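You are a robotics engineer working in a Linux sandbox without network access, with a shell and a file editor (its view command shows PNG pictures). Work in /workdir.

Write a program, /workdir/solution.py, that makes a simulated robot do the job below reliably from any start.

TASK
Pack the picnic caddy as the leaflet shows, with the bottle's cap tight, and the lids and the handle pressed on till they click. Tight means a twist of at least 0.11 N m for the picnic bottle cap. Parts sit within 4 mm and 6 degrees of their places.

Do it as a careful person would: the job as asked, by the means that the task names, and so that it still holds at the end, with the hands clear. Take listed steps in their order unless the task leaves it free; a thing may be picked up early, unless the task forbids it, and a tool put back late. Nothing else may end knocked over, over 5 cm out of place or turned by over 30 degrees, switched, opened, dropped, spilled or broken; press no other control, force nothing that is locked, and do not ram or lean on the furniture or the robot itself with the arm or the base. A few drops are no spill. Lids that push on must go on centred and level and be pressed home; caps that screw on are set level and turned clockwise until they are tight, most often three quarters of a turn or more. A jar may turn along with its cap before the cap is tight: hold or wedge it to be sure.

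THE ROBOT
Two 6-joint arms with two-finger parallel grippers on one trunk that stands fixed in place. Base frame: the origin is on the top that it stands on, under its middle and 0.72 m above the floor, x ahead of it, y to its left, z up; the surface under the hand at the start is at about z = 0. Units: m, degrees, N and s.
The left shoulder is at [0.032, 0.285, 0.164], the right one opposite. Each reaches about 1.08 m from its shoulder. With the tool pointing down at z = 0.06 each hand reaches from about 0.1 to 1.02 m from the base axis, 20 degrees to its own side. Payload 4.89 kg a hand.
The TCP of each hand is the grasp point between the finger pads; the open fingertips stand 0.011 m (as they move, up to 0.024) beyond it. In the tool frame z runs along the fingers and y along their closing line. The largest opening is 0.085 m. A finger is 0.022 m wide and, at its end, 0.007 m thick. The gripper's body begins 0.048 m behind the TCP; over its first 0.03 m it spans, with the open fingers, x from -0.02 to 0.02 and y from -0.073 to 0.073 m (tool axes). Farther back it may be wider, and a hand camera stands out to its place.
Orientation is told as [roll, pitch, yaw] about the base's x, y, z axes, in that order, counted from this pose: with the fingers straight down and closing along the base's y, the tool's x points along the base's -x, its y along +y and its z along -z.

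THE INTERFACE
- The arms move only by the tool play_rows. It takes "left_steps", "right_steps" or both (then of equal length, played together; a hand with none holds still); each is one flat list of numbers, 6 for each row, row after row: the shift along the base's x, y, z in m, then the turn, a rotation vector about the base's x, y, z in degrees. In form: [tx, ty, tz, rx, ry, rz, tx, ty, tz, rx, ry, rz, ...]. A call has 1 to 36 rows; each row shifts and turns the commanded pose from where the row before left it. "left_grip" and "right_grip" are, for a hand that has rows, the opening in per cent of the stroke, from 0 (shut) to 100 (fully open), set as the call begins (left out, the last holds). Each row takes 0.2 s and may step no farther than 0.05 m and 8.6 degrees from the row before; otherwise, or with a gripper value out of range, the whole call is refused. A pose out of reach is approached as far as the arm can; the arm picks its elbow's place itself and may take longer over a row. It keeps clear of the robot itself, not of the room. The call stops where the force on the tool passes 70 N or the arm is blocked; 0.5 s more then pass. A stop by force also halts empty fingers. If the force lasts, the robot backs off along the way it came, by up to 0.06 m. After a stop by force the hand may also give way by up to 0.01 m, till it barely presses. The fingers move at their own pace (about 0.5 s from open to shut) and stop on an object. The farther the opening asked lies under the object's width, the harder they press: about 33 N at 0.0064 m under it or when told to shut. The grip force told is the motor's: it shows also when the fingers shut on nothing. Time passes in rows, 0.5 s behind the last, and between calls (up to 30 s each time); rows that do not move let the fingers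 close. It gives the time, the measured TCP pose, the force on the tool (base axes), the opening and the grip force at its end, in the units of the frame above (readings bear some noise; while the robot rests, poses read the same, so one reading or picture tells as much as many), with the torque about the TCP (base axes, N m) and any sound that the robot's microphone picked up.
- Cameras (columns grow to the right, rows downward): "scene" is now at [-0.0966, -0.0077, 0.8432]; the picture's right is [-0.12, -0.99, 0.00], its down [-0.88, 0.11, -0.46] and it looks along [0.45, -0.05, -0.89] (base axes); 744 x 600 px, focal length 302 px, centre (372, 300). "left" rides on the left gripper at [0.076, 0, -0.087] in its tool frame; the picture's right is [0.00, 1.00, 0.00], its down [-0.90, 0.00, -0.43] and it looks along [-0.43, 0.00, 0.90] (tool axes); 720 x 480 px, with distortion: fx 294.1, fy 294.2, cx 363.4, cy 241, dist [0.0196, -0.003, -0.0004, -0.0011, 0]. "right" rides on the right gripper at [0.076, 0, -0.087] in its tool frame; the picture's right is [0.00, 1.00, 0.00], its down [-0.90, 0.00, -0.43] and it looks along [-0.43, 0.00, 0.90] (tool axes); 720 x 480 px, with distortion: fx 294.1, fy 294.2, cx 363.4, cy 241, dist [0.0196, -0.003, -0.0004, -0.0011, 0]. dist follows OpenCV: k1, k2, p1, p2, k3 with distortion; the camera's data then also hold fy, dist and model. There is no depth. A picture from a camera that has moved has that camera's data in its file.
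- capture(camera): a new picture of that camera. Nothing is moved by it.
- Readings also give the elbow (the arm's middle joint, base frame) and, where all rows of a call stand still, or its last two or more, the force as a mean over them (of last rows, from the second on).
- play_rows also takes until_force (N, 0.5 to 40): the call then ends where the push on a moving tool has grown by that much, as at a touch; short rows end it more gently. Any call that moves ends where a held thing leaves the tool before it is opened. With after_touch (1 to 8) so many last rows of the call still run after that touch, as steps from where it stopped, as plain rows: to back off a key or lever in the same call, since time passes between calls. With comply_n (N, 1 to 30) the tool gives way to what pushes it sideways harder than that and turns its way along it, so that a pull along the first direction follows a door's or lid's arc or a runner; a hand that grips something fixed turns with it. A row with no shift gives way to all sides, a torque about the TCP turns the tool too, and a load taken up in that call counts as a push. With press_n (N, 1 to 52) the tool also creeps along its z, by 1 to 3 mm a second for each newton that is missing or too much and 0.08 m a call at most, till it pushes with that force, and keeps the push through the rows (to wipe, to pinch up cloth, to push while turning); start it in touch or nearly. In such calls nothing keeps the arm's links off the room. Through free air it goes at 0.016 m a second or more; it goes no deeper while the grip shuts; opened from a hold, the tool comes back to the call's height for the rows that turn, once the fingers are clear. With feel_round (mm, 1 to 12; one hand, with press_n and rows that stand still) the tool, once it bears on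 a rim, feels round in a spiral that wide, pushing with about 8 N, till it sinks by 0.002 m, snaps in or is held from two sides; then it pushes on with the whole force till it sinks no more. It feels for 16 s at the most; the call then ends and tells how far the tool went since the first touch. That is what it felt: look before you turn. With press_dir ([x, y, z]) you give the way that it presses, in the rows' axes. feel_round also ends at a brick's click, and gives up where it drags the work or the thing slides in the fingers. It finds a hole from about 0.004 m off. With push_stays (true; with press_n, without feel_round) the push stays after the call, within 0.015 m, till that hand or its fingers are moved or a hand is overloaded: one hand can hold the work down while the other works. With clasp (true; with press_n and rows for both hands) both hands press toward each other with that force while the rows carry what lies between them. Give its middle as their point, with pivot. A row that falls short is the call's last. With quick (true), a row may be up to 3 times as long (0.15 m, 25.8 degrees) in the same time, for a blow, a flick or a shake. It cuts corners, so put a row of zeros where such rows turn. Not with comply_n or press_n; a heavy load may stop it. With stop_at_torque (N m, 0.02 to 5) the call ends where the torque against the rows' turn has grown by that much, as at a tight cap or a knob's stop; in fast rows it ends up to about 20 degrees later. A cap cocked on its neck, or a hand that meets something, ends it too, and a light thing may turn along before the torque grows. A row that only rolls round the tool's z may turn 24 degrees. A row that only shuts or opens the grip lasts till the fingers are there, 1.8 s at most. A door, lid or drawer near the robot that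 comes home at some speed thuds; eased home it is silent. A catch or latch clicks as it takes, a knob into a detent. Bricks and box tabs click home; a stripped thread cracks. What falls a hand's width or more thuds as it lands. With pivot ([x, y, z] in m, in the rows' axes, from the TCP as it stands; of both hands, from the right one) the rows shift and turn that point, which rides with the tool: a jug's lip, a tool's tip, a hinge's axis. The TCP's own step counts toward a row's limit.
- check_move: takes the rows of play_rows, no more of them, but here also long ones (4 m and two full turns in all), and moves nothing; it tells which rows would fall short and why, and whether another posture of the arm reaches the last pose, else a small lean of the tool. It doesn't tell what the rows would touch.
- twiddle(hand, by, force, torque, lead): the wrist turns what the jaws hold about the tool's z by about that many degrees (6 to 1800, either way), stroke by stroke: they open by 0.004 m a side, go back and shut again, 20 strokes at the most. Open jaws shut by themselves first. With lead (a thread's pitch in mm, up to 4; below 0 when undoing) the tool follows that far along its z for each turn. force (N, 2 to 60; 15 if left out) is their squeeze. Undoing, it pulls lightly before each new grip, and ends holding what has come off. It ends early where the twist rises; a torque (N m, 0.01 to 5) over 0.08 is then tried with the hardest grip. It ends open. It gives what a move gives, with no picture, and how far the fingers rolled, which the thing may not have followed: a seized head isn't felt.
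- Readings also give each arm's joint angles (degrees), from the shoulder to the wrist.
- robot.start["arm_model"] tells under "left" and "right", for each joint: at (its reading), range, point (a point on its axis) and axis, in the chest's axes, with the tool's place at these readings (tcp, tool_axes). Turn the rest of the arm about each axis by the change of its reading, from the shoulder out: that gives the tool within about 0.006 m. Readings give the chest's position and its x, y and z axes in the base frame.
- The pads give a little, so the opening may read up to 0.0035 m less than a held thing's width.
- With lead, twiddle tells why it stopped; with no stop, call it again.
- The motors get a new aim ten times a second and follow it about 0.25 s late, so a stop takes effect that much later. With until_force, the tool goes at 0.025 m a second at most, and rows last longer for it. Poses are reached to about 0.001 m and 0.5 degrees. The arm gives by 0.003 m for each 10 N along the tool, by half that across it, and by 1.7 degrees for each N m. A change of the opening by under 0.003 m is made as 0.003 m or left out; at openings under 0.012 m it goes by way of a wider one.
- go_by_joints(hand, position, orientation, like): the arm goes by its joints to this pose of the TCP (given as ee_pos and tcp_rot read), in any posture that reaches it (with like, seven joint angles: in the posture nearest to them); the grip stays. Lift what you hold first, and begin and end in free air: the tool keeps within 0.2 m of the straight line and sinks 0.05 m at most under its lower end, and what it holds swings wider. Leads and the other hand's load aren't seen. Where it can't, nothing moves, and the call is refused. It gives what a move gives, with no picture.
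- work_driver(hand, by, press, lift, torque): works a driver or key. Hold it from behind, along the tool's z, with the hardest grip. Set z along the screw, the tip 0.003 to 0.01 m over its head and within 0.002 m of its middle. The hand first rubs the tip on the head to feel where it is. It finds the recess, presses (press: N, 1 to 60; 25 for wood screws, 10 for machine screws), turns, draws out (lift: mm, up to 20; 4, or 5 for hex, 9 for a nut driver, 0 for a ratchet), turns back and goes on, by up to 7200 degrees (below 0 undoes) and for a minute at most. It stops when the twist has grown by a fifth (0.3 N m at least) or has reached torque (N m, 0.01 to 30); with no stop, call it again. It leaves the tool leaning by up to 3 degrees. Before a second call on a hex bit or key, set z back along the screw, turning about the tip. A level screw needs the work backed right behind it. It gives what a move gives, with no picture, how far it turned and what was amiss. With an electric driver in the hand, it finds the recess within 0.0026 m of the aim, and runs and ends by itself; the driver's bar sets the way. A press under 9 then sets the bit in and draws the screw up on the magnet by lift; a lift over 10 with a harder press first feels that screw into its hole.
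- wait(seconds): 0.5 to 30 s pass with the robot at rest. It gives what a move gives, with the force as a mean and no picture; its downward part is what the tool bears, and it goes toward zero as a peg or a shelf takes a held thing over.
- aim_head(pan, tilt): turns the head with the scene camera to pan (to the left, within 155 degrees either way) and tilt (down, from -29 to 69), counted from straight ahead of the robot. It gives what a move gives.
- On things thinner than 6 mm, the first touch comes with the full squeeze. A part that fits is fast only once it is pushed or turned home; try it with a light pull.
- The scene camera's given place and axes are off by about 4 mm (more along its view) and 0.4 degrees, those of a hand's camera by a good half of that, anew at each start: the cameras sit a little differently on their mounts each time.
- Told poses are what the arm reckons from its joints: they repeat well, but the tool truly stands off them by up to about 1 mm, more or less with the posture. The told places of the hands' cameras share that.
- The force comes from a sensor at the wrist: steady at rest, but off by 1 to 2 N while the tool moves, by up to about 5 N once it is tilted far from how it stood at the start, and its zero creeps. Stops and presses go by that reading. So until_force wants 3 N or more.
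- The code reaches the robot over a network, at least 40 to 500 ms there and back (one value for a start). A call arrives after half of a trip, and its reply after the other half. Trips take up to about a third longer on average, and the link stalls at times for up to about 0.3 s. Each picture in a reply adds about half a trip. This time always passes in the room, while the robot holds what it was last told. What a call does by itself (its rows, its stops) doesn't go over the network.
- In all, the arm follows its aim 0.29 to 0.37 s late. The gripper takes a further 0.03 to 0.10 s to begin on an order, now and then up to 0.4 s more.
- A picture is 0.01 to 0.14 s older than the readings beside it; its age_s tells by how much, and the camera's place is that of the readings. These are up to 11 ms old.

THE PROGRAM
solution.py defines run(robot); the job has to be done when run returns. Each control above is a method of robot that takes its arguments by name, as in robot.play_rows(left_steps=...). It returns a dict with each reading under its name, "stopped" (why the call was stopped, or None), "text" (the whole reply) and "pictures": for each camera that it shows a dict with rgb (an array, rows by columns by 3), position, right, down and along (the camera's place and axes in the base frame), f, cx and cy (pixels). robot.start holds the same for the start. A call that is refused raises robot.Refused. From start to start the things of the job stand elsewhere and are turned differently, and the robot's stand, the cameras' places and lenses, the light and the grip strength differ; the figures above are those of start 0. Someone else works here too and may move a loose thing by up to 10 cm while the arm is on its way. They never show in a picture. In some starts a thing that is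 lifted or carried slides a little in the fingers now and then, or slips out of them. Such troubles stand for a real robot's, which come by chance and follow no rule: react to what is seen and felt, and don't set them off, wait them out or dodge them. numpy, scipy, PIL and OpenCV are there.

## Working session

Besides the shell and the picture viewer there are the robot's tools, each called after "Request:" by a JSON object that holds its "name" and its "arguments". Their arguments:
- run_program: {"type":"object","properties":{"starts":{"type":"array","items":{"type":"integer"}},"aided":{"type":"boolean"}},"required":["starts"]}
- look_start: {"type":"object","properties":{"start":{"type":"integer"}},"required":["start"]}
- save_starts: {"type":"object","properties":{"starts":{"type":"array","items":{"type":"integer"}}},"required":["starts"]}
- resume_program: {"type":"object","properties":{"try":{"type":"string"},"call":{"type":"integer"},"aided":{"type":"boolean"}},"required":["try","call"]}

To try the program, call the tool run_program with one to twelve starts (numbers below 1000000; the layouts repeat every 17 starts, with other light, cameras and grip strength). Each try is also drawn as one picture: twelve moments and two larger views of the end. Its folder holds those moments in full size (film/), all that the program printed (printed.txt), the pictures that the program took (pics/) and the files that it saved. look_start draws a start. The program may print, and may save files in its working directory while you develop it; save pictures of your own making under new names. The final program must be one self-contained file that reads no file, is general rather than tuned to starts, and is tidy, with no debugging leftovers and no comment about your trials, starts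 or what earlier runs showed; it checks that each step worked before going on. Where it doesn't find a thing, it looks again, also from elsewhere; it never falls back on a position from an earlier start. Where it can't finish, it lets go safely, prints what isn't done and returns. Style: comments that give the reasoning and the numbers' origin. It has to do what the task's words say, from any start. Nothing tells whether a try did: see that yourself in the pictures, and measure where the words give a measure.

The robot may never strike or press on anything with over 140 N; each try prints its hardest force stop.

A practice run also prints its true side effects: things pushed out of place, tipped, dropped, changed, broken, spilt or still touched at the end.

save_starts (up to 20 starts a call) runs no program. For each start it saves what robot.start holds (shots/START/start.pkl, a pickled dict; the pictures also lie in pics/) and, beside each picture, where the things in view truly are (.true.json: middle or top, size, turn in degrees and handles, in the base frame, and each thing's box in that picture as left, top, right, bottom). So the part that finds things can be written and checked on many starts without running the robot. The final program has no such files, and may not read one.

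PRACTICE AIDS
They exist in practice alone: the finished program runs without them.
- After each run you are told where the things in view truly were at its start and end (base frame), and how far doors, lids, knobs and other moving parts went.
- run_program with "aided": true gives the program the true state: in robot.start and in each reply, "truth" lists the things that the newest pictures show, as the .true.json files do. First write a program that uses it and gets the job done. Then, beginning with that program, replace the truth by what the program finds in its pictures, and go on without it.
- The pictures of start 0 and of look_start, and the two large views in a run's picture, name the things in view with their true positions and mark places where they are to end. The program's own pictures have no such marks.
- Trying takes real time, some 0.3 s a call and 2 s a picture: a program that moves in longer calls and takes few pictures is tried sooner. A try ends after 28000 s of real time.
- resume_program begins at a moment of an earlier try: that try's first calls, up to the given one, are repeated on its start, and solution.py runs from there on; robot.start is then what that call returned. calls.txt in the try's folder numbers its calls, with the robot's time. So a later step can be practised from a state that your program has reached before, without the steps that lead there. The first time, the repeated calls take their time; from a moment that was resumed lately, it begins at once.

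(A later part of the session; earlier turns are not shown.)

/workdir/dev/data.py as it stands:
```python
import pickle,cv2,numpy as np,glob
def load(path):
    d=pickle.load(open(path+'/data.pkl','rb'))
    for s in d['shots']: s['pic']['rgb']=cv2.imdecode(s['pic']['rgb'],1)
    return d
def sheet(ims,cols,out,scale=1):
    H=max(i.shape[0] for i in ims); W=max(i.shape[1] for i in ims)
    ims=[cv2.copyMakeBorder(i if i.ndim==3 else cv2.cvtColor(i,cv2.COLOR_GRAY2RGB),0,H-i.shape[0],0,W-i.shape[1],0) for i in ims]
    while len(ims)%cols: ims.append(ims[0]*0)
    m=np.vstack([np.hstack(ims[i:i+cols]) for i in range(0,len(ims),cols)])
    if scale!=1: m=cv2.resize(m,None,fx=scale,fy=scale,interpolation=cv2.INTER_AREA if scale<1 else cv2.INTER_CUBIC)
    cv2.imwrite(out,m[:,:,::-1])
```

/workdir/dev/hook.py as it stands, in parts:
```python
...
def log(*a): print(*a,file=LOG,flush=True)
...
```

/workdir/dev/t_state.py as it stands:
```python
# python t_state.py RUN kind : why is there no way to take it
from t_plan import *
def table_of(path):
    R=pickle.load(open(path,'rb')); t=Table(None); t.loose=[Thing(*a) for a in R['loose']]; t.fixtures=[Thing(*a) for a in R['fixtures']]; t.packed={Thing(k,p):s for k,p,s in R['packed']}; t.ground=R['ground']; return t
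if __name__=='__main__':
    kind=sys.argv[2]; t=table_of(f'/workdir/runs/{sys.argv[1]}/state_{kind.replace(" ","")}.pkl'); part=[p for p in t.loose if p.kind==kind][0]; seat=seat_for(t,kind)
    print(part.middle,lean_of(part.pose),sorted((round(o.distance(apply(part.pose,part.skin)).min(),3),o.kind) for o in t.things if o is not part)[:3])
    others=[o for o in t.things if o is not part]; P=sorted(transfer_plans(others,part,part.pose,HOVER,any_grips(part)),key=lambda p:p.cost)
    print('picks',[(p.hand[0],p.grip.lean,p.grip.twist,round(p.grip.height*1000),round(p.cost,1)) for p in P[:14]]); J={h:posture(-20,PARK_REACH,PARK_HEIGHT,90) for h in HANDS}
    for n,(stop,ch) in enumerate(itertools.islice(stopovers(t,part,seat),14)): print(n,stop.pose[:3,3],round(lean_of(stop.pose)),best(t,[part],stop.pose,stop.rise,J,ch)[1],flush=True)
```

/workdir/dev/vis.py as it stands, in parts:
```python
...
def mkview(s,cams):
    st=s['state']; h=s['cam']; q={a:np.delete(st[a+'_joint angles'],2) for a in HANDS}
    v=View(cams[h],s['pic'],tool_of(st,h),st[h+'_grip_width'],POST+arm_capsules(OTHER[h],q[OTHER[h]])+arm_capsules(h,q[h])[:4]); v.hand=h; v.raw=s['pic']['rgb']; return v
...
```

Request:
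{"name": "run_program", "arguments": {"starts": [13,17,7,10], "aided": true}}

```text
start 13: the program ran to its end; ended at 1739 s after 595 calls; force stops 0; side effects: none; picture: runs/037_start13/film.png
truly, at the start (base frame, m): picnic caddy middle [0.361, 0.029, 0.018], turned 179.0 degrees; small picnic tub middle [0.237, -0.1, 0.025], turned 21.0 degrees; medium picnic tub middle [0.134, 0.08, 0.03], turned -110.0 degrees; large picnic tub middle [0.302, 0.384, 0.035], turned -107.0 degrees; picnic bottle middle [0.518, -0.215, 0.027], turned 70.0 degrees; picnic beaker middle [0.494, -0.135, 0.034], turned 166.0 degrees; picnic beaker middle [0.346, 0.161, 0.034], turned 172.0 degrees; picnic fork middle [0.232, -0.406, 0.074], turned -90.0 degrees; picnic spoon middle [0.228, -0.354, 0.073], turned -90.0 degrees; small tub lid middle [0.28, 0.257, 0.007], turned -105.0 degrees; medium tub lid middle [0.53, -0.079, 0.007], turned -90.0 degrees; large tub lid middle [0.183, 0.334, 0.007], turned 16.0 degrees; picnic bottle cap middle [0.454, -0.304, 0.011], turned 84.0 degrees; caddy handle middle [0.37, -0.4, 0.108], turned -90.0 degrees; leaflet middle [0.622, 0.244, 0.133], turned -86.0 degrees
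truly, at the end (base frame, m): picnic caddy middle [0.361, 0.029, 0.018], turned 179.0 degrees; small picnic tub middle [0.363, 0.01, 0.057], turned -44.0 degrees; medium picnic tub middle [0.134, 0.08, 0.03], turned -110.0 degrees; large picnic tub middle [0.302, 0.384, 0.035], turned -107.0 degrees; picnic bottle middle [0.44, -0.011, 0.089], turned 117.0 degrees; picnic beaker middle [0.28, -0.011, 0.077], turned 178.0 degrees; picnic beaker middle [0.28, -0.01, 0.04], turned 130.0 degrees; picnic fork middle [0.383, -0.024, 0.075], turned -1.0 degrees; picnic spoon middle [0.338, -0.023, 0.074], turned 179.0 degrees; small tub lid middle [0.28, 0.257, 0.007], turned -105.0 degrees; medium tub lid middle [0.53, -0.079, 0.007], turned -90.0 degrees; large tub lid middle [0.183, 0.334, 0.007], turned 16.0 degrees; picnic bottle cap middle [0.44, -0.011, 0.165], turned 88.0 degrees; caddy handle middle [0.37, -0.4, 0.108], turned -90.0 degrees
Setback: the beaker has slipped out of the fingers.
Setback: the spoon has slipped out of the fingers.
Setback: the fork has slipped out of the fingers.
Setback: the small tub has slipped out of the fingers.
Setback: cannot find the small tub.
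Setback: cannot find the small tub.
Not done: pack the small tub, pack the medium tub, pack the large tub, pack the small lid, press the small lid home, pack the medium lid, press the medium lid home, pack the large lid, press the large lid home, pack the handle, press the handle home.
calls 595 shots 159 sim 1739s real 2869s

start 17: the program ran to its end; ended at 1190 s after 550 calls; force stops 0; side effects: none; picture: runs/037_start17/film.png
truly, at the start (base frame, m): picnic caddy middle [0.319, -0.074, 0.018], turned -92.0 degrees; small picnic tub middle [0.506, 0.133, 0.025], turned -103.0 degrees; medium picnic tub middle [0.292, 0.362, 0.03], turned 83.0 degrees; large picnic tub middle [0.217, 0.14, 0.035], turned -172.0 degrees; picnic bottle middle [0.164, -0.333, 0.083], turned 50.0 degrees; picnic beaker middle [0.501, -0.388, 0.034], turned -21.0 degrees; picnic beaker middle [0.475, -0.105, 0.034], turned 56.0 degrees; picnic fork middle [0.282, -0.406, 0.074], turned -90.0 degrees; picnic spoon middle [0.278, -0.354, 0.073], turned -90.0 degrees; small tub lid middle [0.322, 0.276, 0.007], turned -14.0 degrees; medium tub lid middle [0.41, 0.136, 0.007], turned -12.0 degrees; large tub lid middle [0.14, 0.3, 0.007], turned -66.0 degrees; picnic bottle cap middle [0.502, -0.269, 0.011], turned -84.0 degrees; caddy handle middle [0.42, -0.4, 0.108], turned -90.0 degrees; leaflet middle [0.675, 0.122, 0.133], turned -97.0 degrees; picnic gift box middle [0.71, -0.55, 0.105], turned -86.0 degrees
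truly, at the end (base frame, m): picnic caddy middle [0.32, -0.074, 0.018], turned -92.0 degrees; small picnic tub middle [0.506, 0.133, 0.025], turned -103.0 degrees; medium picnic tub middle [0.292, 0.362, 0.03], turned 83.0 degrees; large picnic tub middle [0.217, 0.14, 0.035], turned -172.0 degrees; picnic bottle middle [0.363, 0.004, 0.089], turned 52.0 degrees; picnic beaker middle [0.357, -0.153, 0.077], turned 17.0 degrees; picnic beaker middle [0.358, -0.154, 0.04], turned 45.0 degrees; picnic fork middle [0.312, -0.074, 0.074], turned 88.0 degrees; picnic spoon middle [0.369, -0.098, 0.074], turned -92.0 degrees; small tub lid middle [0.322, 0.276, 0.007], turned -14.0 degrees; medium tub lid middle [0.41, 0.136, 0.007], turned -12.0 degrees; large tub lid middle [0.14, 0.3, 0.007], turned -66.0 degrees; picnic bottle cap middle [0.363, 0.004, 0.165], turned -31.0 degrees; caddy handle middle [0.42, -0.4, 0.108], turned -90.0 degrees
Setback: the bottle has slipped out of the fingers.
Setback: the spoon has slipped out of the fingers.
Setback: the fork has slipped out of the fingers.
Setback: the fork is not as it seemed: the fingers met something.
Setback: cannot find the fork.
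Setback: cannot find the fork.
Not done: pack the fork, pack the small tub, pack the medium tub, pack the large tub, pack the small lid, press the small lid home, pack the medium lid, press the medium lid home, pack the large lid, press the large lid home, pack the handle, press the handle home.
calls 550 shots 152 sim 1189s real 1026s

start 7: the program ran to its end; ended at 2124 s after 836 calls; force stops 0; side effects: none; picture: runs/037_start7/film.png
truly, at the start (base frame, m): picnic caddy middle [0.316, -0.027, 0.018], turned 175.0 degrees; small picnic tub middle [0.401, 0.105, 0.025], turned 163.0 degrees; medium picnic tub middle [0.507, 0.244, 0.03], turned 52.0 degrees; large picnic tub middle [0.531, -0.044, 0.035], turned 55.0 degrees; picnic bottle middle [0.516, -0.259, 0.083], turned 32.0 degrees; picnic beaker middle [0.334, 0.204, 0.034], turned -5.0 degrees; picnic fork middle [0.282, -0.356, 0.074], turned -90.0 degrees; picnic spoon middle [0.278, -0.304, 0.073], turned -90.0 degrees; small tub lid middle [0.402, 0.32, 0.007], turned -59.0 degrees; medium tub lid middle [0.312, 0.333, 0.007], turned -178.0 degrees; large tub lid middle [0.121, 0.158, 0.007], turned -29.0 degrees; picnic bottle cap middle [0.499, -0.345, 0.011], turned 43.0 degrees; caddy handle middle [0.42, -0.35, 0.108], turned -90.0 degrees; leaflet middle [0.679, 0.253, 0.133], turned -94.0 degrees; picnic gift box middle [0.71, -0.5, 0.105], turned -86.0 degrees
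truly, at the end (base frame, m): picnic caddy middle [0.316, -0.027, 0.018], turned 175.0 degrees; small picnic tub middle [0.4, 0.008, 0.031], turned -112.0 degrees; medium picnic tub middle [0.319, 0.016, 0.036], turned 28.0 degrees; large picnic tub middle [0.241, 0.021, 0.041], turned 60.0 degrees; picnic bottle middle [0.393, -0.074, 0.089], turned 71.0 degrees; picnic beaker middle [0.232, -0.06, 0.077], turned -179.0 degrees; picnic beaker middle [0.232, -0.06, 0.04], turned -63.0 degrees; picnic fork middle [0.334, -0.079, 0.075], turned 175.0 degrees; picnic spoon middle [0.29, -0.076, 0.074], turned 175.0 degrees; small tub lid middle [0.4, 0.008, 0.053], turned -123.0 degrees; medium tub lid middle [0.319, 0.016, 0.063], turned -153.0 degrees; large tub lid middle [0.241, 0.021, 0.073], turned -156.0 degrees; picnic bottle cap middle [0.393, -0.074, 0.165], turned 53.0 degrees; caddy handle middle [0.316, -0.027, 0.11], turned -5.0 degrees
Setback: the cap has slipped out of the fingers.
Setback: the beaker has slipped out of the fingers.
Setback: the spoon has slipped out of the fingers.
Setback: the fork has slipped out of the fingers.
Setback: the small tub has slipped out of the fingers.
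Setback: the small tub is not where it was.
Setback: the small tub is not where it was.
Setback: the small lid is not where it was.
Setback: the large lid has slipped out of the fingers.
Setback: the handle has slipped out of the fingers.
The caddy is packed.
calls 836 shots 200 sim 2124s real 2705s

start 10: the program ran to its end; ended at 1251 s after 612 calls; force stops 0; side effects: none; picture: runs/037_start10/film.png
truly, at the start (base frame, m): picnic caddy middle [0.358, -0.075, 0.018], turned -92.0 degrees; small picnic tub middle [0.387, 0.228, 0.025], turned -34.0 degrees; medium picnic tub middle [0.482, 0.13, 0.03], turned -119.0 degrees; large picnic tub middle [0.523, -0.037, 0.035], turned -144.0 degrees; picnic bottle middle [0.546, -0.255, 0.083], turned 149.0 degrees; picnic beaker middle [0.212, -0.019, 0.034], turned 170.0 degrees; picnic beaker middle [0.428, 0.387, 0.034], turned -22.0 degrees; picnic fork middle [0.282, -0.456, 0.074], turned -90.0 degrees; picnic spoon middle [0.278, -0.404, 0.073], turned -90.0 degrees; small tub lid middle [0.207, 0.125, 0.007], turned 13.0 degrees; medium tub lid middle [0.609, -0.116, 0.007], turned -169.0 degrees; large tub lid middle [0.301, 0.299, 0.007], turned 4.0 degrees; picnic bottle cap middle [0.637, -0.366, 0.011], turned -1.0 degrees; caddy handle middle [0.42, -0.45, 0.108], turned -90.0 degrees; leaflet middle [0.703, 0.165, 0.133], turned -94.0 degrees; picnic gift box middle [0.71, -0.6, 0.105], turned -86.0 degrees
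truly, at the end (base frame, m): picnic caddy middle [0.358, -0.075, 0.018], turned -92.0 degrees; small picnic tub middle [0.319, 0.007, 0.031], turned -7.0 degrees; medium picnic tub middle [0.316, -0.072, 0.036], turned -51.0 degrees; large picnic tub middle [0.313, -0.153, 0.041], turned 124.0 degrees; picnic bottle middle [0.403, 0.004, 0.089], turned 180.0 degrees; picnic beaker middle [0.394, -0.155, 0.04], turned 130.0 degrees; picnic beaker middle [0.394, -0.155, 0.077], turned -24.0 degrees; picnic fork middle [0.409, -0.054, 0.075], turned 88.0 degrees; picnic spoon middle [0.405, -0.099, 0.074], turned -92.0 degrees; small tub lid middle [0.319, 0.007, 0.053], turned 42.0 degrees; medium tub lid middle [0.316, -0.072, 0.063], turned -162.0 degrees; large tub lid middle [0.313, -0.153, 0.073], turned 63.0 degrees; picnic bottle cap middle [0.403, 0.004, 0.165], turned 0.0 degrees; caddy handle middle [0.358, -0.075, 0.11], turned 88.0 degrees
Setback: the bottle has slipped out of the fingers.
Setback: the cap has slipped out of the fingers.
Setback: the beaker has slipped out of the fingers.
Setback: the spoon has slipped out of the fingers.
Setback: the fork has slipped out of the fingers.
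Setback: the small lid has slipped out of the fingers.
Setback: the handle has slipped out of the fingers.
The caddy is packed.
calls 612 shots 138 sim 1251s real 1155s
```

```bash
cd /workdir && ./sm 037_start13 | head -c 2500; echo; grep -n -A60 "DROP small tub" runs/037_start13/log.txt | grep -E "DROP|true|search|offers|capture|SETBACK|fit" | cut -c1-260 | head -40; echo; grep -E "search|offers" runs/037_start13/log.txt | tail -20 | cut -c1-300
```

```text
-- runs/037_start13
bottle <r60> z3;cap <l0> z0;tighten the cap <r0> 209 210 209 85!;beaker <l0> DROP !!the beaker has slipped out of the fingers;beaker <l0> z0;beaker <r0> z1;spoon <l0> DROP !!the spoon has slipped out of the fingers;spoon <l0> z0;fork <l0> DROP (thud, thud) !!the fork has slipped out of the fingers;fork <r-45> =>89 z0 <r-50> =>0 z2 <l0> z0;small tub <r0> DROP !!the small tub has slipped out of the fingers !!cannot find the small tub !!cannot find the small tub

483:DROP small tub
487-#356 capture right shot79
488-    true [('small tub', [0.363, 0.01, 0.057], -44.0, 90)]
489-SETBACK the small tub has slipped out of the fingers
491-#359 capture right shot80
493-#362 capture right shot81
495-#365 capture right shot82
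496-   search ['small tub'] 3 33s []
497-   offers [(0.16, 'small tub', [182.0, 82.0, 25.0], 0), (0.16, 'small tub', [266.0, -76.0, 29.0], 99), (0.14, 'small tub', [440.0, 139.0, 21.0], 90), (0.14, 'small tub', [268.0, -72.0, 48.0], 99)]
498-   search ['small tub'] 3 32s []
499-   offers [(0.16, 'small tub', [182.0, 82.0, 25.0], 0), (0.16, 'small tub', [266.0, -76.0, 29.0], 99), (0.14, 'small tub', [440.0, 139.0, 21.0], 90), (0.14, 'small tub', [268.0, -72.0, 48.0], 99)]
501-#368 capture left shot83
503-#371 capture left shot84
505-#374 capture left shot85
507-#377 capture left shot86
508-   search ['small tub'] 7 25s []
510-#380 capture left shot87
512-#383 capture left shot88
514-#386 capture left shot89
516-#389 capture left shot90
517-   search ['small tub'] 11 37s []
519-#392 capture right shot91
521-#395 capture right shot92
523-#398 capture right shot93
525-#401 capture right shot94
526-   search ['small tub'] 15 61s []
528-#404 capture right shot95
530-#407 capture right shot96
532-#410 capture right shot97
534-#413 capture right shot98
535-   search ['small tub'] 19 74s []
537-#416 capture right shot99
539-#419 capture right shot100
541-#422 capture right shot101
543-#425 capture right shot102

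   search ['small tub'] 11 37s []
   search ['small tub'] 15 61s []
   search ['small tub'] 19 74s []
   search ['small tub'] 23 84s []
   search ['small tub'] 27 100s []
   search ['small tub'] 31 106s []
   search ['small tub'] 35 118s []
   search ['small tub'] 39 123s []
   search ['small tub'] 43 133s []
   search ['small tub'] 43 136s []
   search ['small tub'] 4 7s []
   search ['small tub'] 8 15s []
   search ['small tub'] 12 25s []
   search ['small tub'] 16 44s []
   search ['small tub'] 20 54s []
   search ['small tub'] 24 72s []
   search ['small tub'] 28 84s []
   search ['small tub'] 32 99s []
   search ['small tub'] 36 124s []
   search ['small tub'] 36 118s []
```

```bash
cd /workdir && ./sm 037_start17 | head -c 2500; echo; grep -n -A90 "DROP fork" runs/037_start17/log.txt | cut -c1-260 | head -100
```

```text
-- runs/037_start17
bottle <l0> DROP !!the bottle has slipped out of the fingers;bottle <l0> z6;cap <l0> z0;tighten the cap <l0> 210 209 209 85!;beaker <r0> z0;beaker <r0> z0;spoon <r0> DROP !!the spoon has slipped out of the fingers;spoon <r0> z1;fork <r0> DROP (thud) !!the fork has slipped out of the fingers;fork <l50> =>0 z1 <r0> !!the fork is not as it seemed: the fingers met something !!cannot find the fork !!cannot find the fork

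355:DROP fork
356-#263 t=588 play_ r n=5 {'right_grip': 10.588} p=[ 350.2 -335.5  295.7] F=[-0.2 -0.6 -0.3] T=[ 0.1  -0.03  0.  ] w=10.0/0  {'heard': 'thud'} 
357-#264 t=590 play_ r n=2 {'right_grip': 0.0} p=[ 350.2 -335.5  295.6] F=[-0.1 -0.6 -0.4] T=[ 0.09 -0.03  0.01] w=0.0/28   
358-#265 t=593 wait r n=0 {'seconds': 2.0} p=[ 350.2 -335.5  295.6] F=[ 0.  -0.6 -0.3] T=[ 0.1  -0.01  0.01] w=0.0/28   
359-#266 capture right shot62
360-    true [('fork', [0.281, -0.296, 0.003], -101.0, 90)]
361-SETBACK the fork has slipped out of the fingers
362-#268 t=596 play_ r n=7  p=[ 350.1 -336.1  249.6] F=[ 0.  -0.3  0.1] T=[ 0.05 -0.02  0.01] w=0.0/29   
363-#269 capture right shot63
364-#271 t=602 play_ r n=21  p=[ 349.9 -335.9  299.9] F=[ 0.4 -0.7 -0.3] T=[0.1  0.02 0.  ] w=0.0/28   
365-#272 capture right shot64
366-#274 t=608 play_ r n=21  p=[ 350.6 -335.8  249.8] F=[ 0.5  0.1 -0.2] T=[-0.03  0.05  0.  ] w=0.0/28   
367-#275 capture right shot65
368-   search ['fork'] 3 1s [('fork', array([ 283., -297.,    3.]), 90)]
369-   offers [(0.48, 'fork', [283.0, -297.0, 3.0], 90), (0.38, 'fork', [294.0, -299.0, 3.0], 90), (0.34, 'fork', [263.0, -294.0, 3.0], 90), (0.3, 'fork', [284.0, -297.0, 3.0], 90)]
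370-== pack the fork
371-   plan left lean 50 cost 9.39
372-#276 t=617 play_ r n=21  p=[ 117.4 -653.6  699.5] F=[ 0.4 -0.4 -0.5] T=[0.07 0.05 0.  ] w=0.0/29   
373-#277 t=619 play_ l n=2 {'left_grip': 100.0} p=[293.9 361.8 700.3] F=[ 1.  -0.4  0. ] T=[0.03 0.13 0.  ] w=85.2/0   
374-#279 t=627 play_ l n=36  p=[ 280.4 -295.9   82.4] F=[ 0.7  0.3 -0.9] T=[-0.07  0.   -0.02] w=85.2/0   
375-#280 capture left shot66
376-     fit fork d=[-3.99  1.83  0.  ] r=[-0.    0.    0.47] share=0.68 n=51 err=[-1.7  0.8 -0.5]
377-     fit fork d=[-0.98  1.17  0.  ] r=[0.   0.   0.58] share=0.64 n=51 err=[ 1.3  0.1 -0.5]
378-#281 t=630 play_ l n=3  p=[ 276.4 -295.4   67.6] F=[ 1.2  0.1 -0.5] T=[-0.05  0.08 -0.02] w=85.2/0   
379-#282 capture left shot67
380-     fit fork d=[-0.2   0.02  0.  ] r=[ 0.   0.  -0.1] share=0.67 n=51 err=[-1.9  0.8 -0.5]
381-     fit fork d=[-0.08  0.02  0.  ] r=[-0.    0.   -0.15] share=0.67 n=51 err=[-1.8  0.8 -0.5]
382-#283 t=633 play_ l n=10 {'until_force': 6, 'left_grip': 30.588} p=[ 276.6 -294.5   27. ] F=[ 0.3  0.4 -1. ] T=[-0.09 -0.07 -0.03] w=26.4/0   
383-#284 t=635 play_ l n=6 {'until_force': 3} p=[ 275.6 -294.3   25.6] F=[ 0.7  0.5 -0.4] T=[-0.1  -0.05 -0.03] w=26.4/0 STOP stopped in row 6 (left hand): the force on the tool changed   
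384-#285 t=637 play_ l n=2 {'left_grip': 4.706} p=[ 275.6 -294.3   25.9] F=[ 1.  -0.1  0.8] T=[-0.1   0.   -0.01] w=12.0/27   
385-#286 t=639 play_ l n=8  p=[ 275.7 -294.4   80.8] F=[ 0.9  0.1 -1. ] T=[-0.05  0.01 -0.03] w=12.0/28   
386-   stopover [320.53 -74.93   6.11] 2.4148365394514667e-06
387-#288 t=649 play_ l n=36  p=[486.5 247.7 409.8] F=[0.8 0.4 0. ] T=[-0.07  0.11  0.01] w=12.0/27   
388-#289 t=653 play_ l n=17  p=[297.3 -74.7 163. ] F=[ 1.   0.9 -1.2] T=[-0.1  -0.03 -0.1 ] w=12.0/27   
389-#290 capture left shot68
390-     fit fork d=[ 1.87 -0.23  0.5 ] r=[ 0.14  0.57 -0.01] share=0.81 n=26 err=[-0.1 -0.5  0.6]
391-     fit caddy d=[-0.59 -0.76  0.1 ] r=[ 0.    0.   -0.14] share=0.87 n=137 err=[-0.2 -0.3  0.2]
392-#291 t=656 play_ l n=8 {'until_force': 8} p=[297.8 -72.7 124.4] F=[ 0.3  0.6 -0.1] T=[-0.08  0.02 -0.06] w=12.0/27   
393-#292 capture left shot69
394-     fit caddy d=[-0.1   0.32  0.01] r=[0.   0.   0.02] share=0.88 n=179 err=[ 0.1 -0.2  0.2]
395-#293 t=659 play_ l n=5 {'until_force': 4} p=[297.7 -73.8 117.6] F=[ 0.7  0.7 -0.4] T=[-0.08  0.02 -0.08] w=12.0/27   
396-#294 t=660 play_ l n=3 {'until_force': 4} p=[296.6 -73.6 114.5] F=[ 0.7  0.7 -0.1] T=[-0.08  0.05 -0.08] w=12.0/27   
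397-#295 t=662 play_ l n=3 {'until_force': 4} p=[297.8 -73.9 111.3] F=[ 1.1  0.2 -0.2] T=[-0.05  0.07 -0.03] w=12.0/27   
398-#296 t=667 play_ l n=22 {'until_force': 4} p=[297.5 -74.2  80.5] F=[0.9 0.2 0.2] T=[-0.05  0.02 -0.02] w=12.0/27 STOP stopped in row 19 (left hand): the force on the tool changed  
399-   short [ 0.18 -0.4   1.1 ]
400-#297 t=668 play_ l n=2 {'left_grip': 28.235} p=[297.5 -74.2  80.5] F=[ 0.9  0.3 -0.4] T=[-0.05  0.02 -0.02] w=24.0/0   
401-#298 t=670 play_ l n=5  p=[278.1 -74.3  95.9] F=[ 1.1  0.2 -0.7] T=[-0.03  0.03 -0.04] w=24.0/0   
402-#299 t=672 play_ l n=6  p=[278.2 -74.2 151.6] F=[ 0.3  0.4 -1. ] T=[-0.07 -0.09 -0.06] w=24.0/0   
403-   plan right lean 0 cost 1.88
404-#300 t=681 play_ l n=32  p=[293.6 362.8 699.8] F=[0.5 0.1 0.4] T=[-0.03  0.05  0.01] w=24.0/0   
405-#301 t=683 play_ r n=2 {'right_grip': 100.0} p=[ 117.5 -653.7  699.5] F=[ 0.8 -0.3 -0.6] T=[0.07 0.08 0.  ] w=85.2/0   
406-#303 t=691 play_ r n=31  p=[319.8 -74.6 193.8] F=[ 0.8 -0.5 -0.4] T=[0.1  0.09 0.  ] w=85.2/0   
407-#304 capture right shot70
408-     fit fork d=[ 0.    1.29 -0.  ] r=[-0.09 -0.   -0.05] share=0.04 n=49 err=[9.6 0.3 0.2]
409-     fit fork d=[ 0.    1.21 -0.  ] r=[-0.08 -0.   -0.16] share=0.04 n=45 err=[9.5 0.3 0.2]
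410-     fit fork d=[ 0.   -1.09 -0.  ] r=[0.12 0.   0.  ] share=0.03 n=48 err=[14.3  0.2 -0.1]
411-     fit fork d=[ 0.   -0.43 -0.  ] r=[0.03 0.   0.07] share=0.03 n=48 err=[15.   0.2 -0.1]
412-     fit fork d=[ 0.   -1.06 -0.01] r=[ 1.11 -0.    0.08] share=0.10 n=48 err=[ 0.1  0.6 -0.3]
413-     fit fork d=[-0.    0.02 -0.  ] r=[ 0.35 -0.   -0.05] share=0.09 n=48 err=[ 1.2  0.6 -0.2]
414-#305 t=693 play_ r n=3  p=[320.7 -75.2 177.8] F=[ 0.2 -0.4 -0.2] T=[0.08 0.01 0.03] w=85.2/0   
415-#306 capture right shot71
416-     fit fork d=[ 0.    1.39 -0.  ] r=[-0.11 -0.   -0.07] share=0.05 n=39 err=[9.7 0.3 0.2]
417-     fit fork d=[ 0.    1.39 -0.  ] r=[-0.11  0.   -0.08] share=0.05 n=39 err=[9.7 0.3 0.2]
418-     fit fork d=[ 0.   -0.75 -0.  ] r=[0.13 0.   0.06] share=0.03 n=48 err=[14.6  0.2 -0.1]
419-     fit fork d=[ 0.   -0.84 -0.  ] r=[0.08 0.   0.02] share=0.03 n=48 err=[14.6  0.2 -0.1]
420-     fit fork d=[-0.   -0.82 -0.02] r=[ 1.43 -0.   -0.03] share=0.11 n=48 err=[ 0.4  0.6 -0.3]
421-     fit fork d=[-0.   -0.24 -0.  ] r=[ 0.58  0.   -0.08] share=0.07 n=48 err=[ 0.9  0.6 -0.2]
422-#307 t=695 play_ r n=9 {'until_force': 6, 'right_grip': 30.588} p=[320.6 -74.5 166.1] F=[0.3 0.1 1.1] T=[0.01 0.03 0.02] w=26.4/0 STOP stopped in row 5 (right hand): the force on the tool changed  
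423-#308 t=697 play_ r n=4  p=[320.2 -74.7 193.9] F=[ 0.2 -0.6 -0.5] T=[0.1  0.03 0.01] w=26.4/0   
424-SETBACK the fork is not as it seemed: the fingers met something
425-#310 t=699 play_ r n=5  p=[320.2 -74.5 249.7] F=[ 0.3 -0.5 -0.4] T=[0.08 0.03 0.01] w=26.4/0   
426-#311 capture right shot72
427-#313 t=706 play_ r n=21  p=[320.7 -73.8 299.5] F=[ 0.2 -0.2 -0.4] T=[0.02 0.03 0.02] w=26.4/0   
428-#314 capture right shot73
429-#316 t=712 play_ r n=21  p=[320.5 -75.1 250.4] F=[ 0.3 -0.6 -0.5] T=[0.1  0.03 0.  ] w=26.4/0   
430-#317 capture right shot74
431-   search ['fork'] 3 2s []
432-   offers [(0.07, 'fork', [429.0, 100.0, 60.0], 32), (0.02, 'fork', [438.0, 119.0, 35.0], 58), (0.01, 'fork', [426.0, 122.0, 58.0], 45)]
433-   search ['fork'] 3 2s []
434-   offers [(0.07, 'fork', [429.0, 100.0, 60.0], 32), (0.02, 'fork', [438.0, 119.0, 35.0], 58), (0.01, 'fork', [426.0, 122.0, 58.0], 45)]
435-#319 t=719 play_ r n=8  p=[310.7 -80.8 370. ] F=[ 0.5 -0.5 -0.4] T=[0.07 0.06 0.  ] w=26.4/0   
436-#320 capture right shot75
437-#322 t=725 play_ r n=18  p=[310.8 -80.7 369.6] F=[ 0.3 -0.3 -0.1] T=[ 0.05  0.   -0.02] w=26.4/0   
438-#323 capture right shot76
439-#325 t=730 play_ r n=18  p=[311.  -80.9 369.9] F=[ 0.6 -0.4 -0.4] T=[0.05 0.06 0.  ] w=26.4/0   
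440-#326 capture right shot77
441-#328 t=736 play_ r n=18  p=[309.7 -81.  369.8] F=[ 0.3 -0.2 -0.2] T=[0.04 0.03 0.  ] w=26.4/0   
442-#329 capture right shot78
443-   search ['fork'] 7 2s []
444-#331 t=742 play_ l n=14  p=[419.9 285.9 370.4] F=[0.4 0.3 1. ] T=[-0.06  0.05  0.01] w=24.0/0   
445-#332 capture left shot79
```

```bash
cd /workdir && cat dev/pics.py; cat dev/shots.py; export OMP_NUM_THREADS=1; python dev/pics.py 037_start17 70 71 72 73 74 75 2>&1 | tail -3
```

```text
# python pics.py RUN i j k .. : whole shots
from vis import *
D=pickle.load(open(f'/workdir/runs/{sys.argv[1]}/data.pkl','rb'))['shots']
sheet([cv2.resize(cv2.imdecode(D[int(i)]['pic']['rgb'],1),None,fx=0.8,fy=0.8,interpolation=cv2.INTER_AREA) for i in sys.argv[2:]],2,'/tmp/a.png')
# python shots.py RUN i j k .. : crops of the shots with their fits
from vis import *
D=pickle.load(open(f'/workdir/runs/{sys.argv[1]}/data.pkl','rb'))['shots']; out=[]
class C0(Camera):
    def __init__(s): s.greys=[]
for i in map(int,sys.argv[2:]):
    s=dict(D[i]); s['pic']=dict(s['pic'],rgb=cv2.imdecode(s['pic']['rgb'],1)); c=C0()
    c.seat=s['seat'] if 'seat' in s else next(d['seat'] for d in D if d['cam']==s['cam'] and 'seat' in d)
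    v=mkview(s,{s['cam']:c}); T=[Thing(*t) for t in s.get('things',[])]; F=[Thing(f['kind'],f['after']) for f in s.get('fits',[]) if f['kind']!='caddy']
    out.append(overlay(v,T,3,(apply(v.tool,0.04*UP),640,640),[F[0],F[-1]] if F else [Thing('rack',np.eye(4))],False))
sheet(out,2 if len(out)<5 else 3,'/tmp/a.png')
```

View /tmp/a.png

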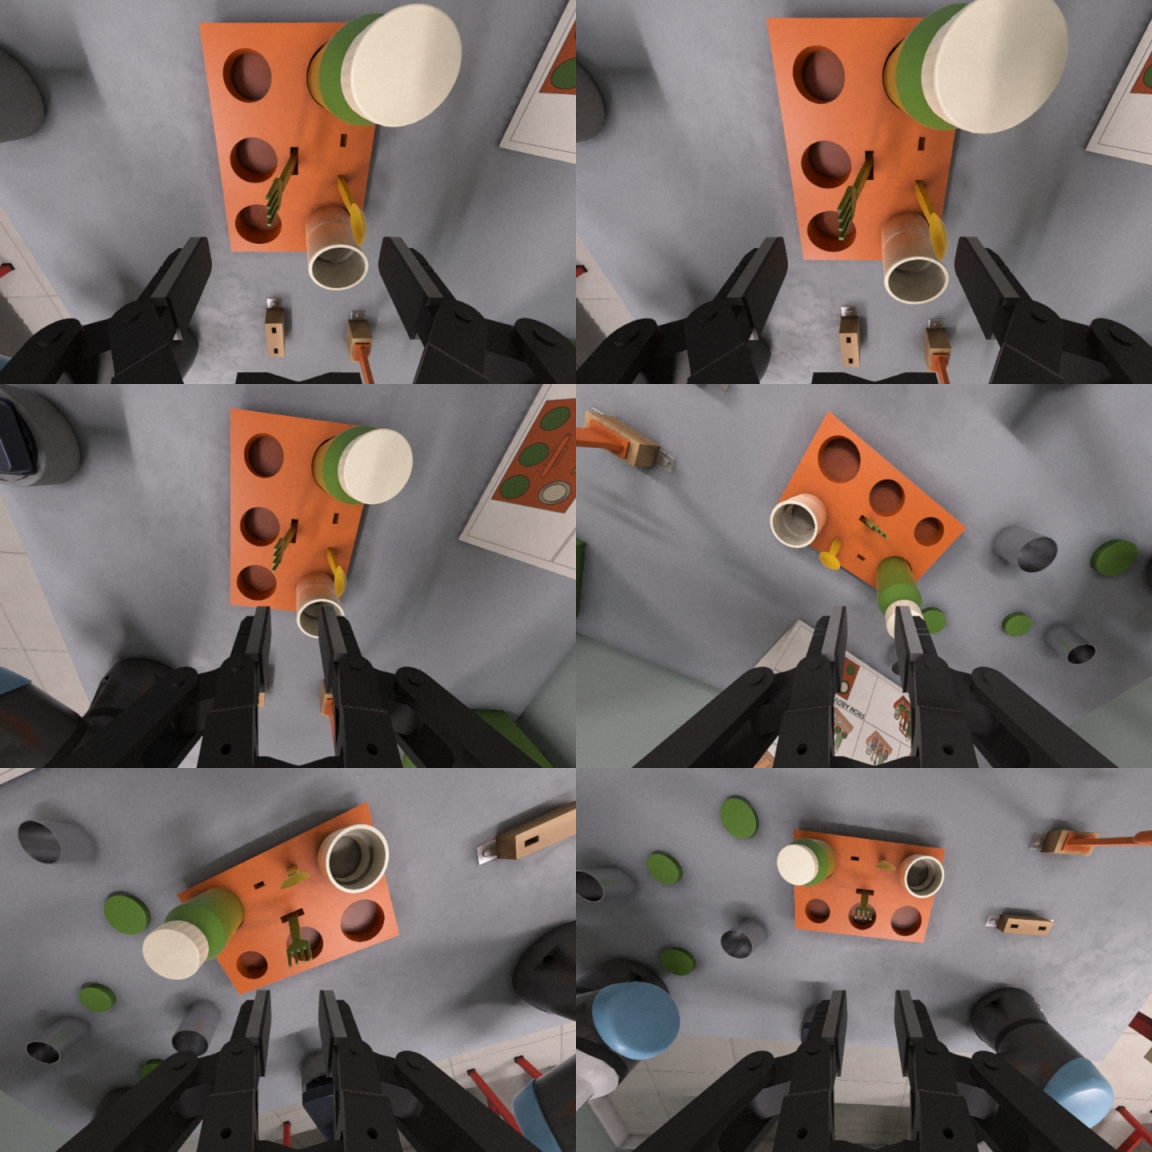

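```bash
cd /workdir && cat dev/vis.py dev/lib.py && cat > dev/t_col2.py <<'EOF'
from vis import *
D=pickle.load(open(f'/workdir/runs/037_start17/data.pkl','rb'))['shots']
class C0(Camera):
    def __init__(s): s.greys=[]
out=[]
for i,(x0,y0) in ((70,(310,170)),(71,(300,180)),(72,(310,150)),(74,(330,160))):
    s=dict(D[i]); s['pic']=dict(s['pic'],rgb=cv2.imdecode(s['pic']['rgb'],1)); c=C0()
    c.seat=s['seat'] if 'seat' in s else next(d['seat'] for d in D if d['cam']==s['cam'] and 'seat' in d)
    v=mkview(s,{s['cam']:c})
    rgb=v.rgb[y0:y0+130,x0:x0+80]; L=np.log(cv2.GaussianBlur(v.rgb,(0,0),1.0)+0.04)[y0:y0+130,x0:x0+80]
    rg=L[...,0]-L[...,1]; gb=L[...,1]-L[...,2]
    ims=[np.clip(rgb*110,0,255).astype(np.uint8)]+[cv2.applyColorMap(np.clip((a-lo)/(hi-lo)*255,0,255).astype(np.uint8),cv2.COLORMAP_JET)[...,::-1] for a,lo,hi in ((rg,-0.2,0.8),(gb,0,1),(rgb.mean(2),0,1))]
    out.append(cv2.resize(np.hstack(ims),None,fx=2.5,fy=2.5,interpolation=cv2.INTER_NEAREST))
sheet(out,2,'/tmp/a.png')
EOF
cd dev && python t_col2.py
```

```text
from lib import *
def tool_of(st,h): return frame(st[h+'_ee_pos'],Rotation.from_euler('xyz',st[h+'_tcp_rot'],degrees=True).as_matrix()@TOOL_DOWN)
def mkview(s,cams):
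    st=s['state']; h=s['cam']; q={a:np.delete(st[a+'_joint angles'],2) for a in HANDS}
    v=View(cams[h],s['pic'],tool_of(st,h),st[h+'_grip_width'],POST+arm_capsules(OTHER[h],q[OTHER[h]])+arm_capsules(h,q[h])[:4]); v.hand=h; v.raw=s['pic']['rgb']; return v
def survey_views(i):
    cams={h:Camera() for h in HANDS}
    return [mkview(s,cams) for s in load(RUNS[i])['shots'] if s['tag']=='survey' and s['cam']!='scene']
def overlay(v,things,sc=2,crop=None,only=None,mask=True):
    im=np.clip(v.rgb*130,0,255).astype(np.uint8)
    if mask: im[v.free_depth<5]=im[v.free_depth<5]*0.7+[0,0,50]
    im=cv2.resize(im,None,fx=sc,fy=sc,interpolation=cv2.INTER_CUBIC)
    for t in (only or things):
        if t.kind not in COLOUR_OF: continue
        P,px,n,seen=(a[0] for a in drawn(v,t.kind,t.pose[None]))
        if seen.sum(): seen[seen]=~hidden(apply(t.pose,P[seen]),v.pose[:3,3],things)
        for p,m in zip(px[seen],n[seen]):
            a=(p+0.5)*sc-0.5; cv2.line(im,(a*16).astype(int),((a+4*m)*16).astype(int),(255,0,255),1,cv2.LINE_AA,4)
    if crop is not None:
        c,w,h=crop; p=(v.project(np.array(c))[0]*sc).astype(int); x=np.clip(p[0]-w//2,0,im.shape[1]-w); y=np.clip(p[1]-h//2,0,im.shape[0]-h); im=im[y:y+h,x:x+w]
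    return im
if __name__=='__main__':
    i=int(sys.argv[1]); V=survey_views(i); T=true_things(truth(i)); C=[t for t in T if t.kind=='caddy'][0]
    for h in HANDS:
        t0=time.time(); P,s,n=fit(C,[v for v in V if v.hand==h],T,[10,10,0,0,0,3],(8,4,2,1.5),calibrate=True); print(h,P[:3,3],yaw_of(P),s,n,time.time()-t0)
    for t in T:
        if t.kind in COLOUR_OF:
            t0=time.time(); P,s,n=fit(t,V,T,[5,5,0,0,0,3]); r=rough_scores(t.kind,P[None],V,1.5,1)[0]
            print(f'{t.kind:12s}',(P[:3,3]-t.pose[:3,3])*1000,f'{wrap(yaw_of(P)-yaw_of(t.pose)):.1f} share {s:.2f} n {n} rough {r:.2f} t {time.time()-t0:.2f}'); t.pose=P
    sheet([overlay(V[k],T) for k in (1,4)],1,'/tmp/a.png')
import sys,glob,time; sys.path.insert(0,'/workdir/dev')
for _f in sorted(glob.glob('/workdir/src/*.py')): exec(compile(open(_f).read(),_f,'exec'))
from data import *
from layouts import RUNS,KIND,truth
import pickle
np.set_printoptions(precision=3,suppress=True,linewidth=170)
def true_things(T):
    out=[]
    for t in T:
        k={'box':'gift box'}.get(t['kind'],t['kind']); c=np.array(t['centre'])
        R=rot_z(t['yaw'])
        if t['tilt']>45: R=rot_z(t['yaw']-90)@rot_y(90)
        th=Thing(k,frame(c,R)); th.pose=frame(c-R[:,2]*th.height/2,R); out.append(th)
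        if k in FLAT: out.append(Thing('rack',frame(c*[1,1,0],R)))
    return out
_a=np.radians(25.5); MOUNT=frame([0.0757,0,-0.087],np.array([[0,1,0],[-np.cos(_a),0,-np.sin(_a)],[-np.sin(_a),0,np.cos(_a)]]).T)
_Camera=Camera
class Camera(_Camera):
    def __init__(s): s.seat=MOUNT.copy(); s.greys=[]
```

View /tmp/a.png

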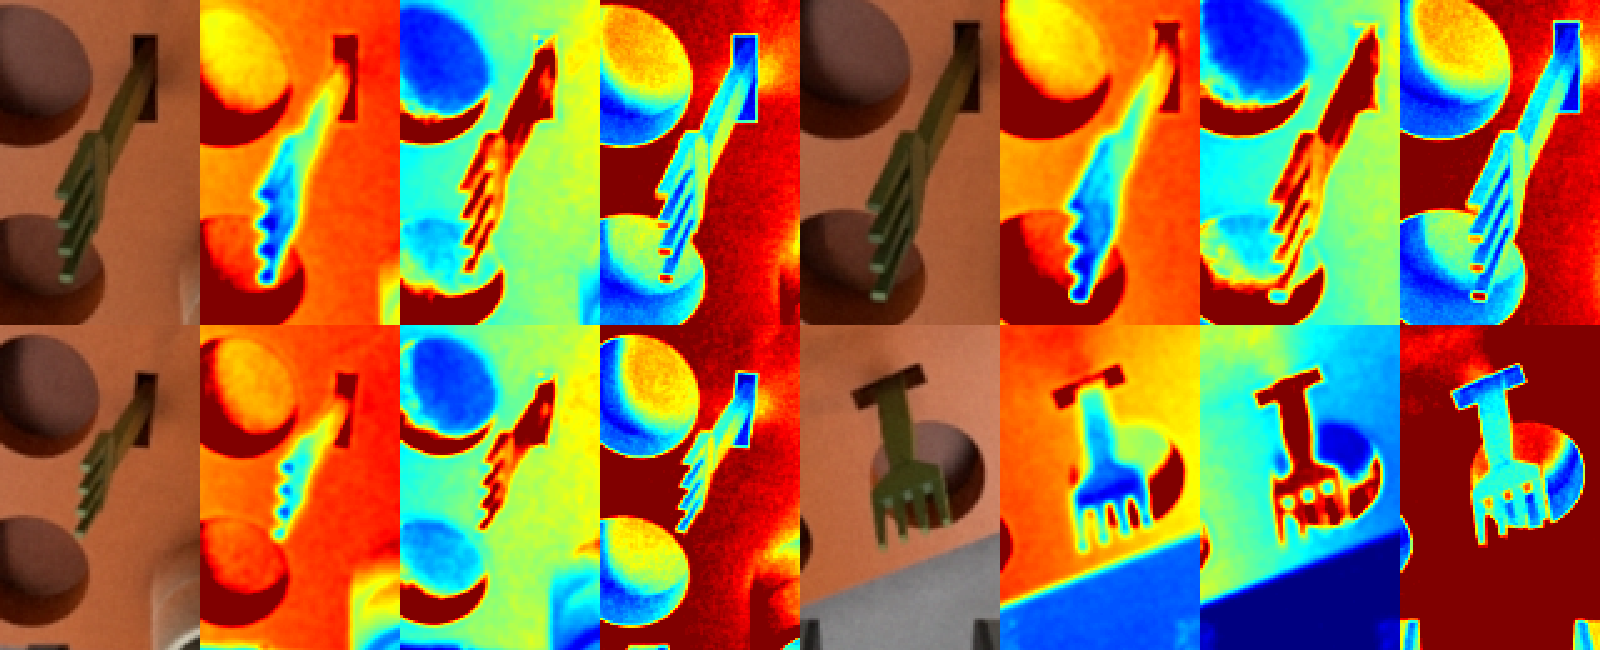

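```bash
cd /workdir && export OMP_NUM_THREADS=1; python dev/pics.py 037_start13 79 80 81 82 2>&1 | tail -3; for d in runs/031* runs/035* runs/036* runs/037*; do awk '/^== pack the fork/{f=1} /^== pack the small tub/{f=0} f&&/fit fork/{l=$0} END{print l}' $d/log.txt | sed 's/.*share/share/' | cut -c1-22; done | paste -sd' '
```

```text
share=0.20 n=49  share=0.70 n=26  share=0.15 n=39  share=0.34 n=49  share=0.33 n=39  share=0.38 n=39  share=0.07 n=51 err=[- share=0.37 n=39 err=[  share=0.29 n=49 err=[- share=0.04 n=50  share=0.37 n=49 err=[- share=0.34 n=49 err=[-  share=0.02 n=48 err=[- share=0.33 n=49 err=[- share=0.25 n=26 err=[  share=0.15 n=39 err=[- share=0.07 n=48 err=[  share=0.40 n=46 err=[-
```

View /tmp/a.png

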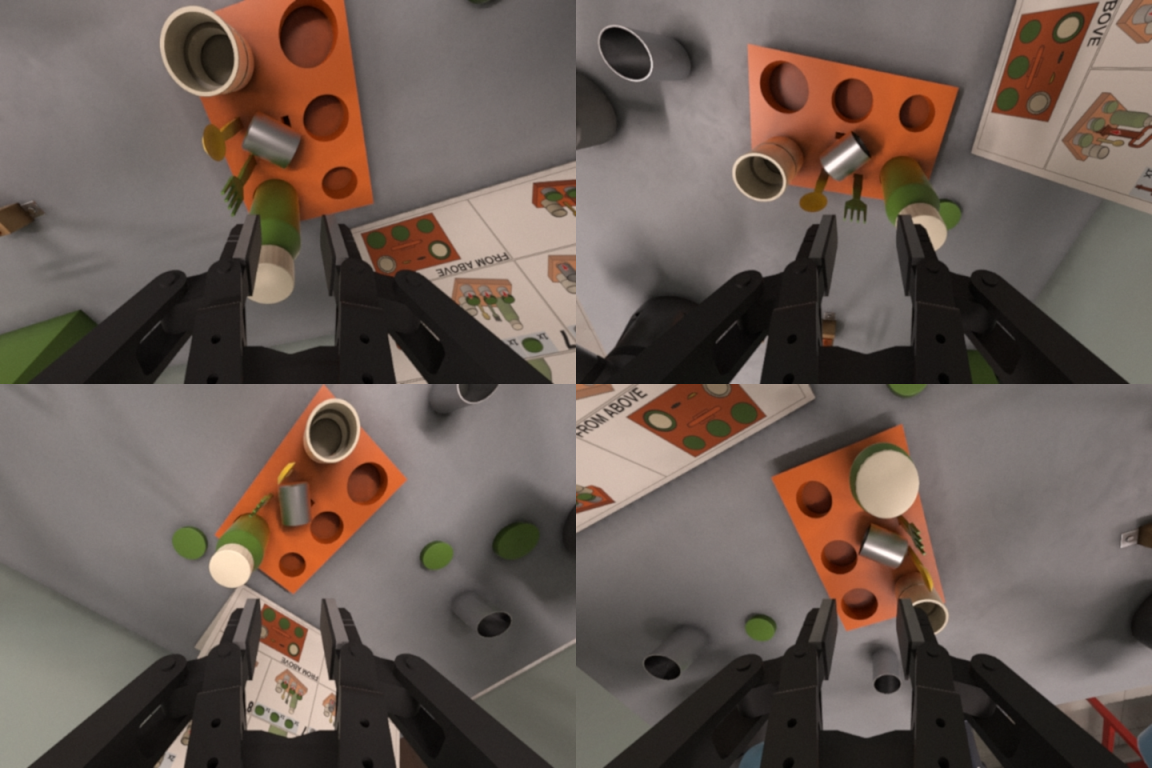

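```bash
cd /workdir && cat dev/t_refind.py; cat dev/t_search.py; ls runs/037_start13
```

```text
# python t_refind.py RUN kind : redo the search after the drop
from t_crit import *
from t_state import table_of
import re
run,kind=sys.argv[1:3]; D,R,view=load_run(run); t=table_of(f'/workdir/runs/{run}/state_{kind}.pkl'); L=open(f'/workdir/runs/{run}/log.txt').read()
L=L[L.index('SETBACK the '+kind+' has slipped'):]; n=[int(a) for a in re.findall(r'shot(\d+)',L[:L.index('search')])]
p=[a for a in t.loose if a.kind==kind][0]; t.loose.remove(p)
print([(f.middle,lean_of(f.pose),yaw_of(f.pose),in_rack(f)) for f in search([kind],[view(D[i]) for i in n],t.things,(STANDING,FALLEN,ASKEW),p.middle[:2]+np.array([[-0.2],[0.2]]))])
# redo the survey search of whole runs and compare with what was found
from t_crit import *
import time
for run in sys.argv[1:]:
    D,R,view=load_run(run); V=[view(s) for s in D if s['tag']=='']; T=[Thing(*t) for t in R['loose']]
    O=[]; import vis; g=search.__globals__; g['DEBUG']=O.extend; t0=time.time()
    F=search(["gift box","leaflet","caddy"]+PARTS,V,[],(STANDING,FALLEN))
    print(run,len(F),f'{time.time()-t0:.0f}s','off',[(f.kind,round(min([np.linalg.norm(f.middle-t.middle) for t in T if t.kind==f.kind]+[9])*1000)) for f in F if min([np.linalg.norm(f.middle-t.middle) for t in T if t.kind==f.kind]+[9])>0.004],
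      'least',[(float(round(s,2)),t.kind) for s,t in sorted(O,key=lambda o:o[0]) if t in F][:3],flush=True)
calls.txt
data.pkl
film
film.png
log.txt
pics
printed.txt
solution.py
state11.pkl
state12.pkl
state12_273.pkl
state13.pkl
state13_227.pkl
state14.pkl
state15.pkl
state15_161.pkl
state16.pkl
state17.pkl
state18.pkl
```

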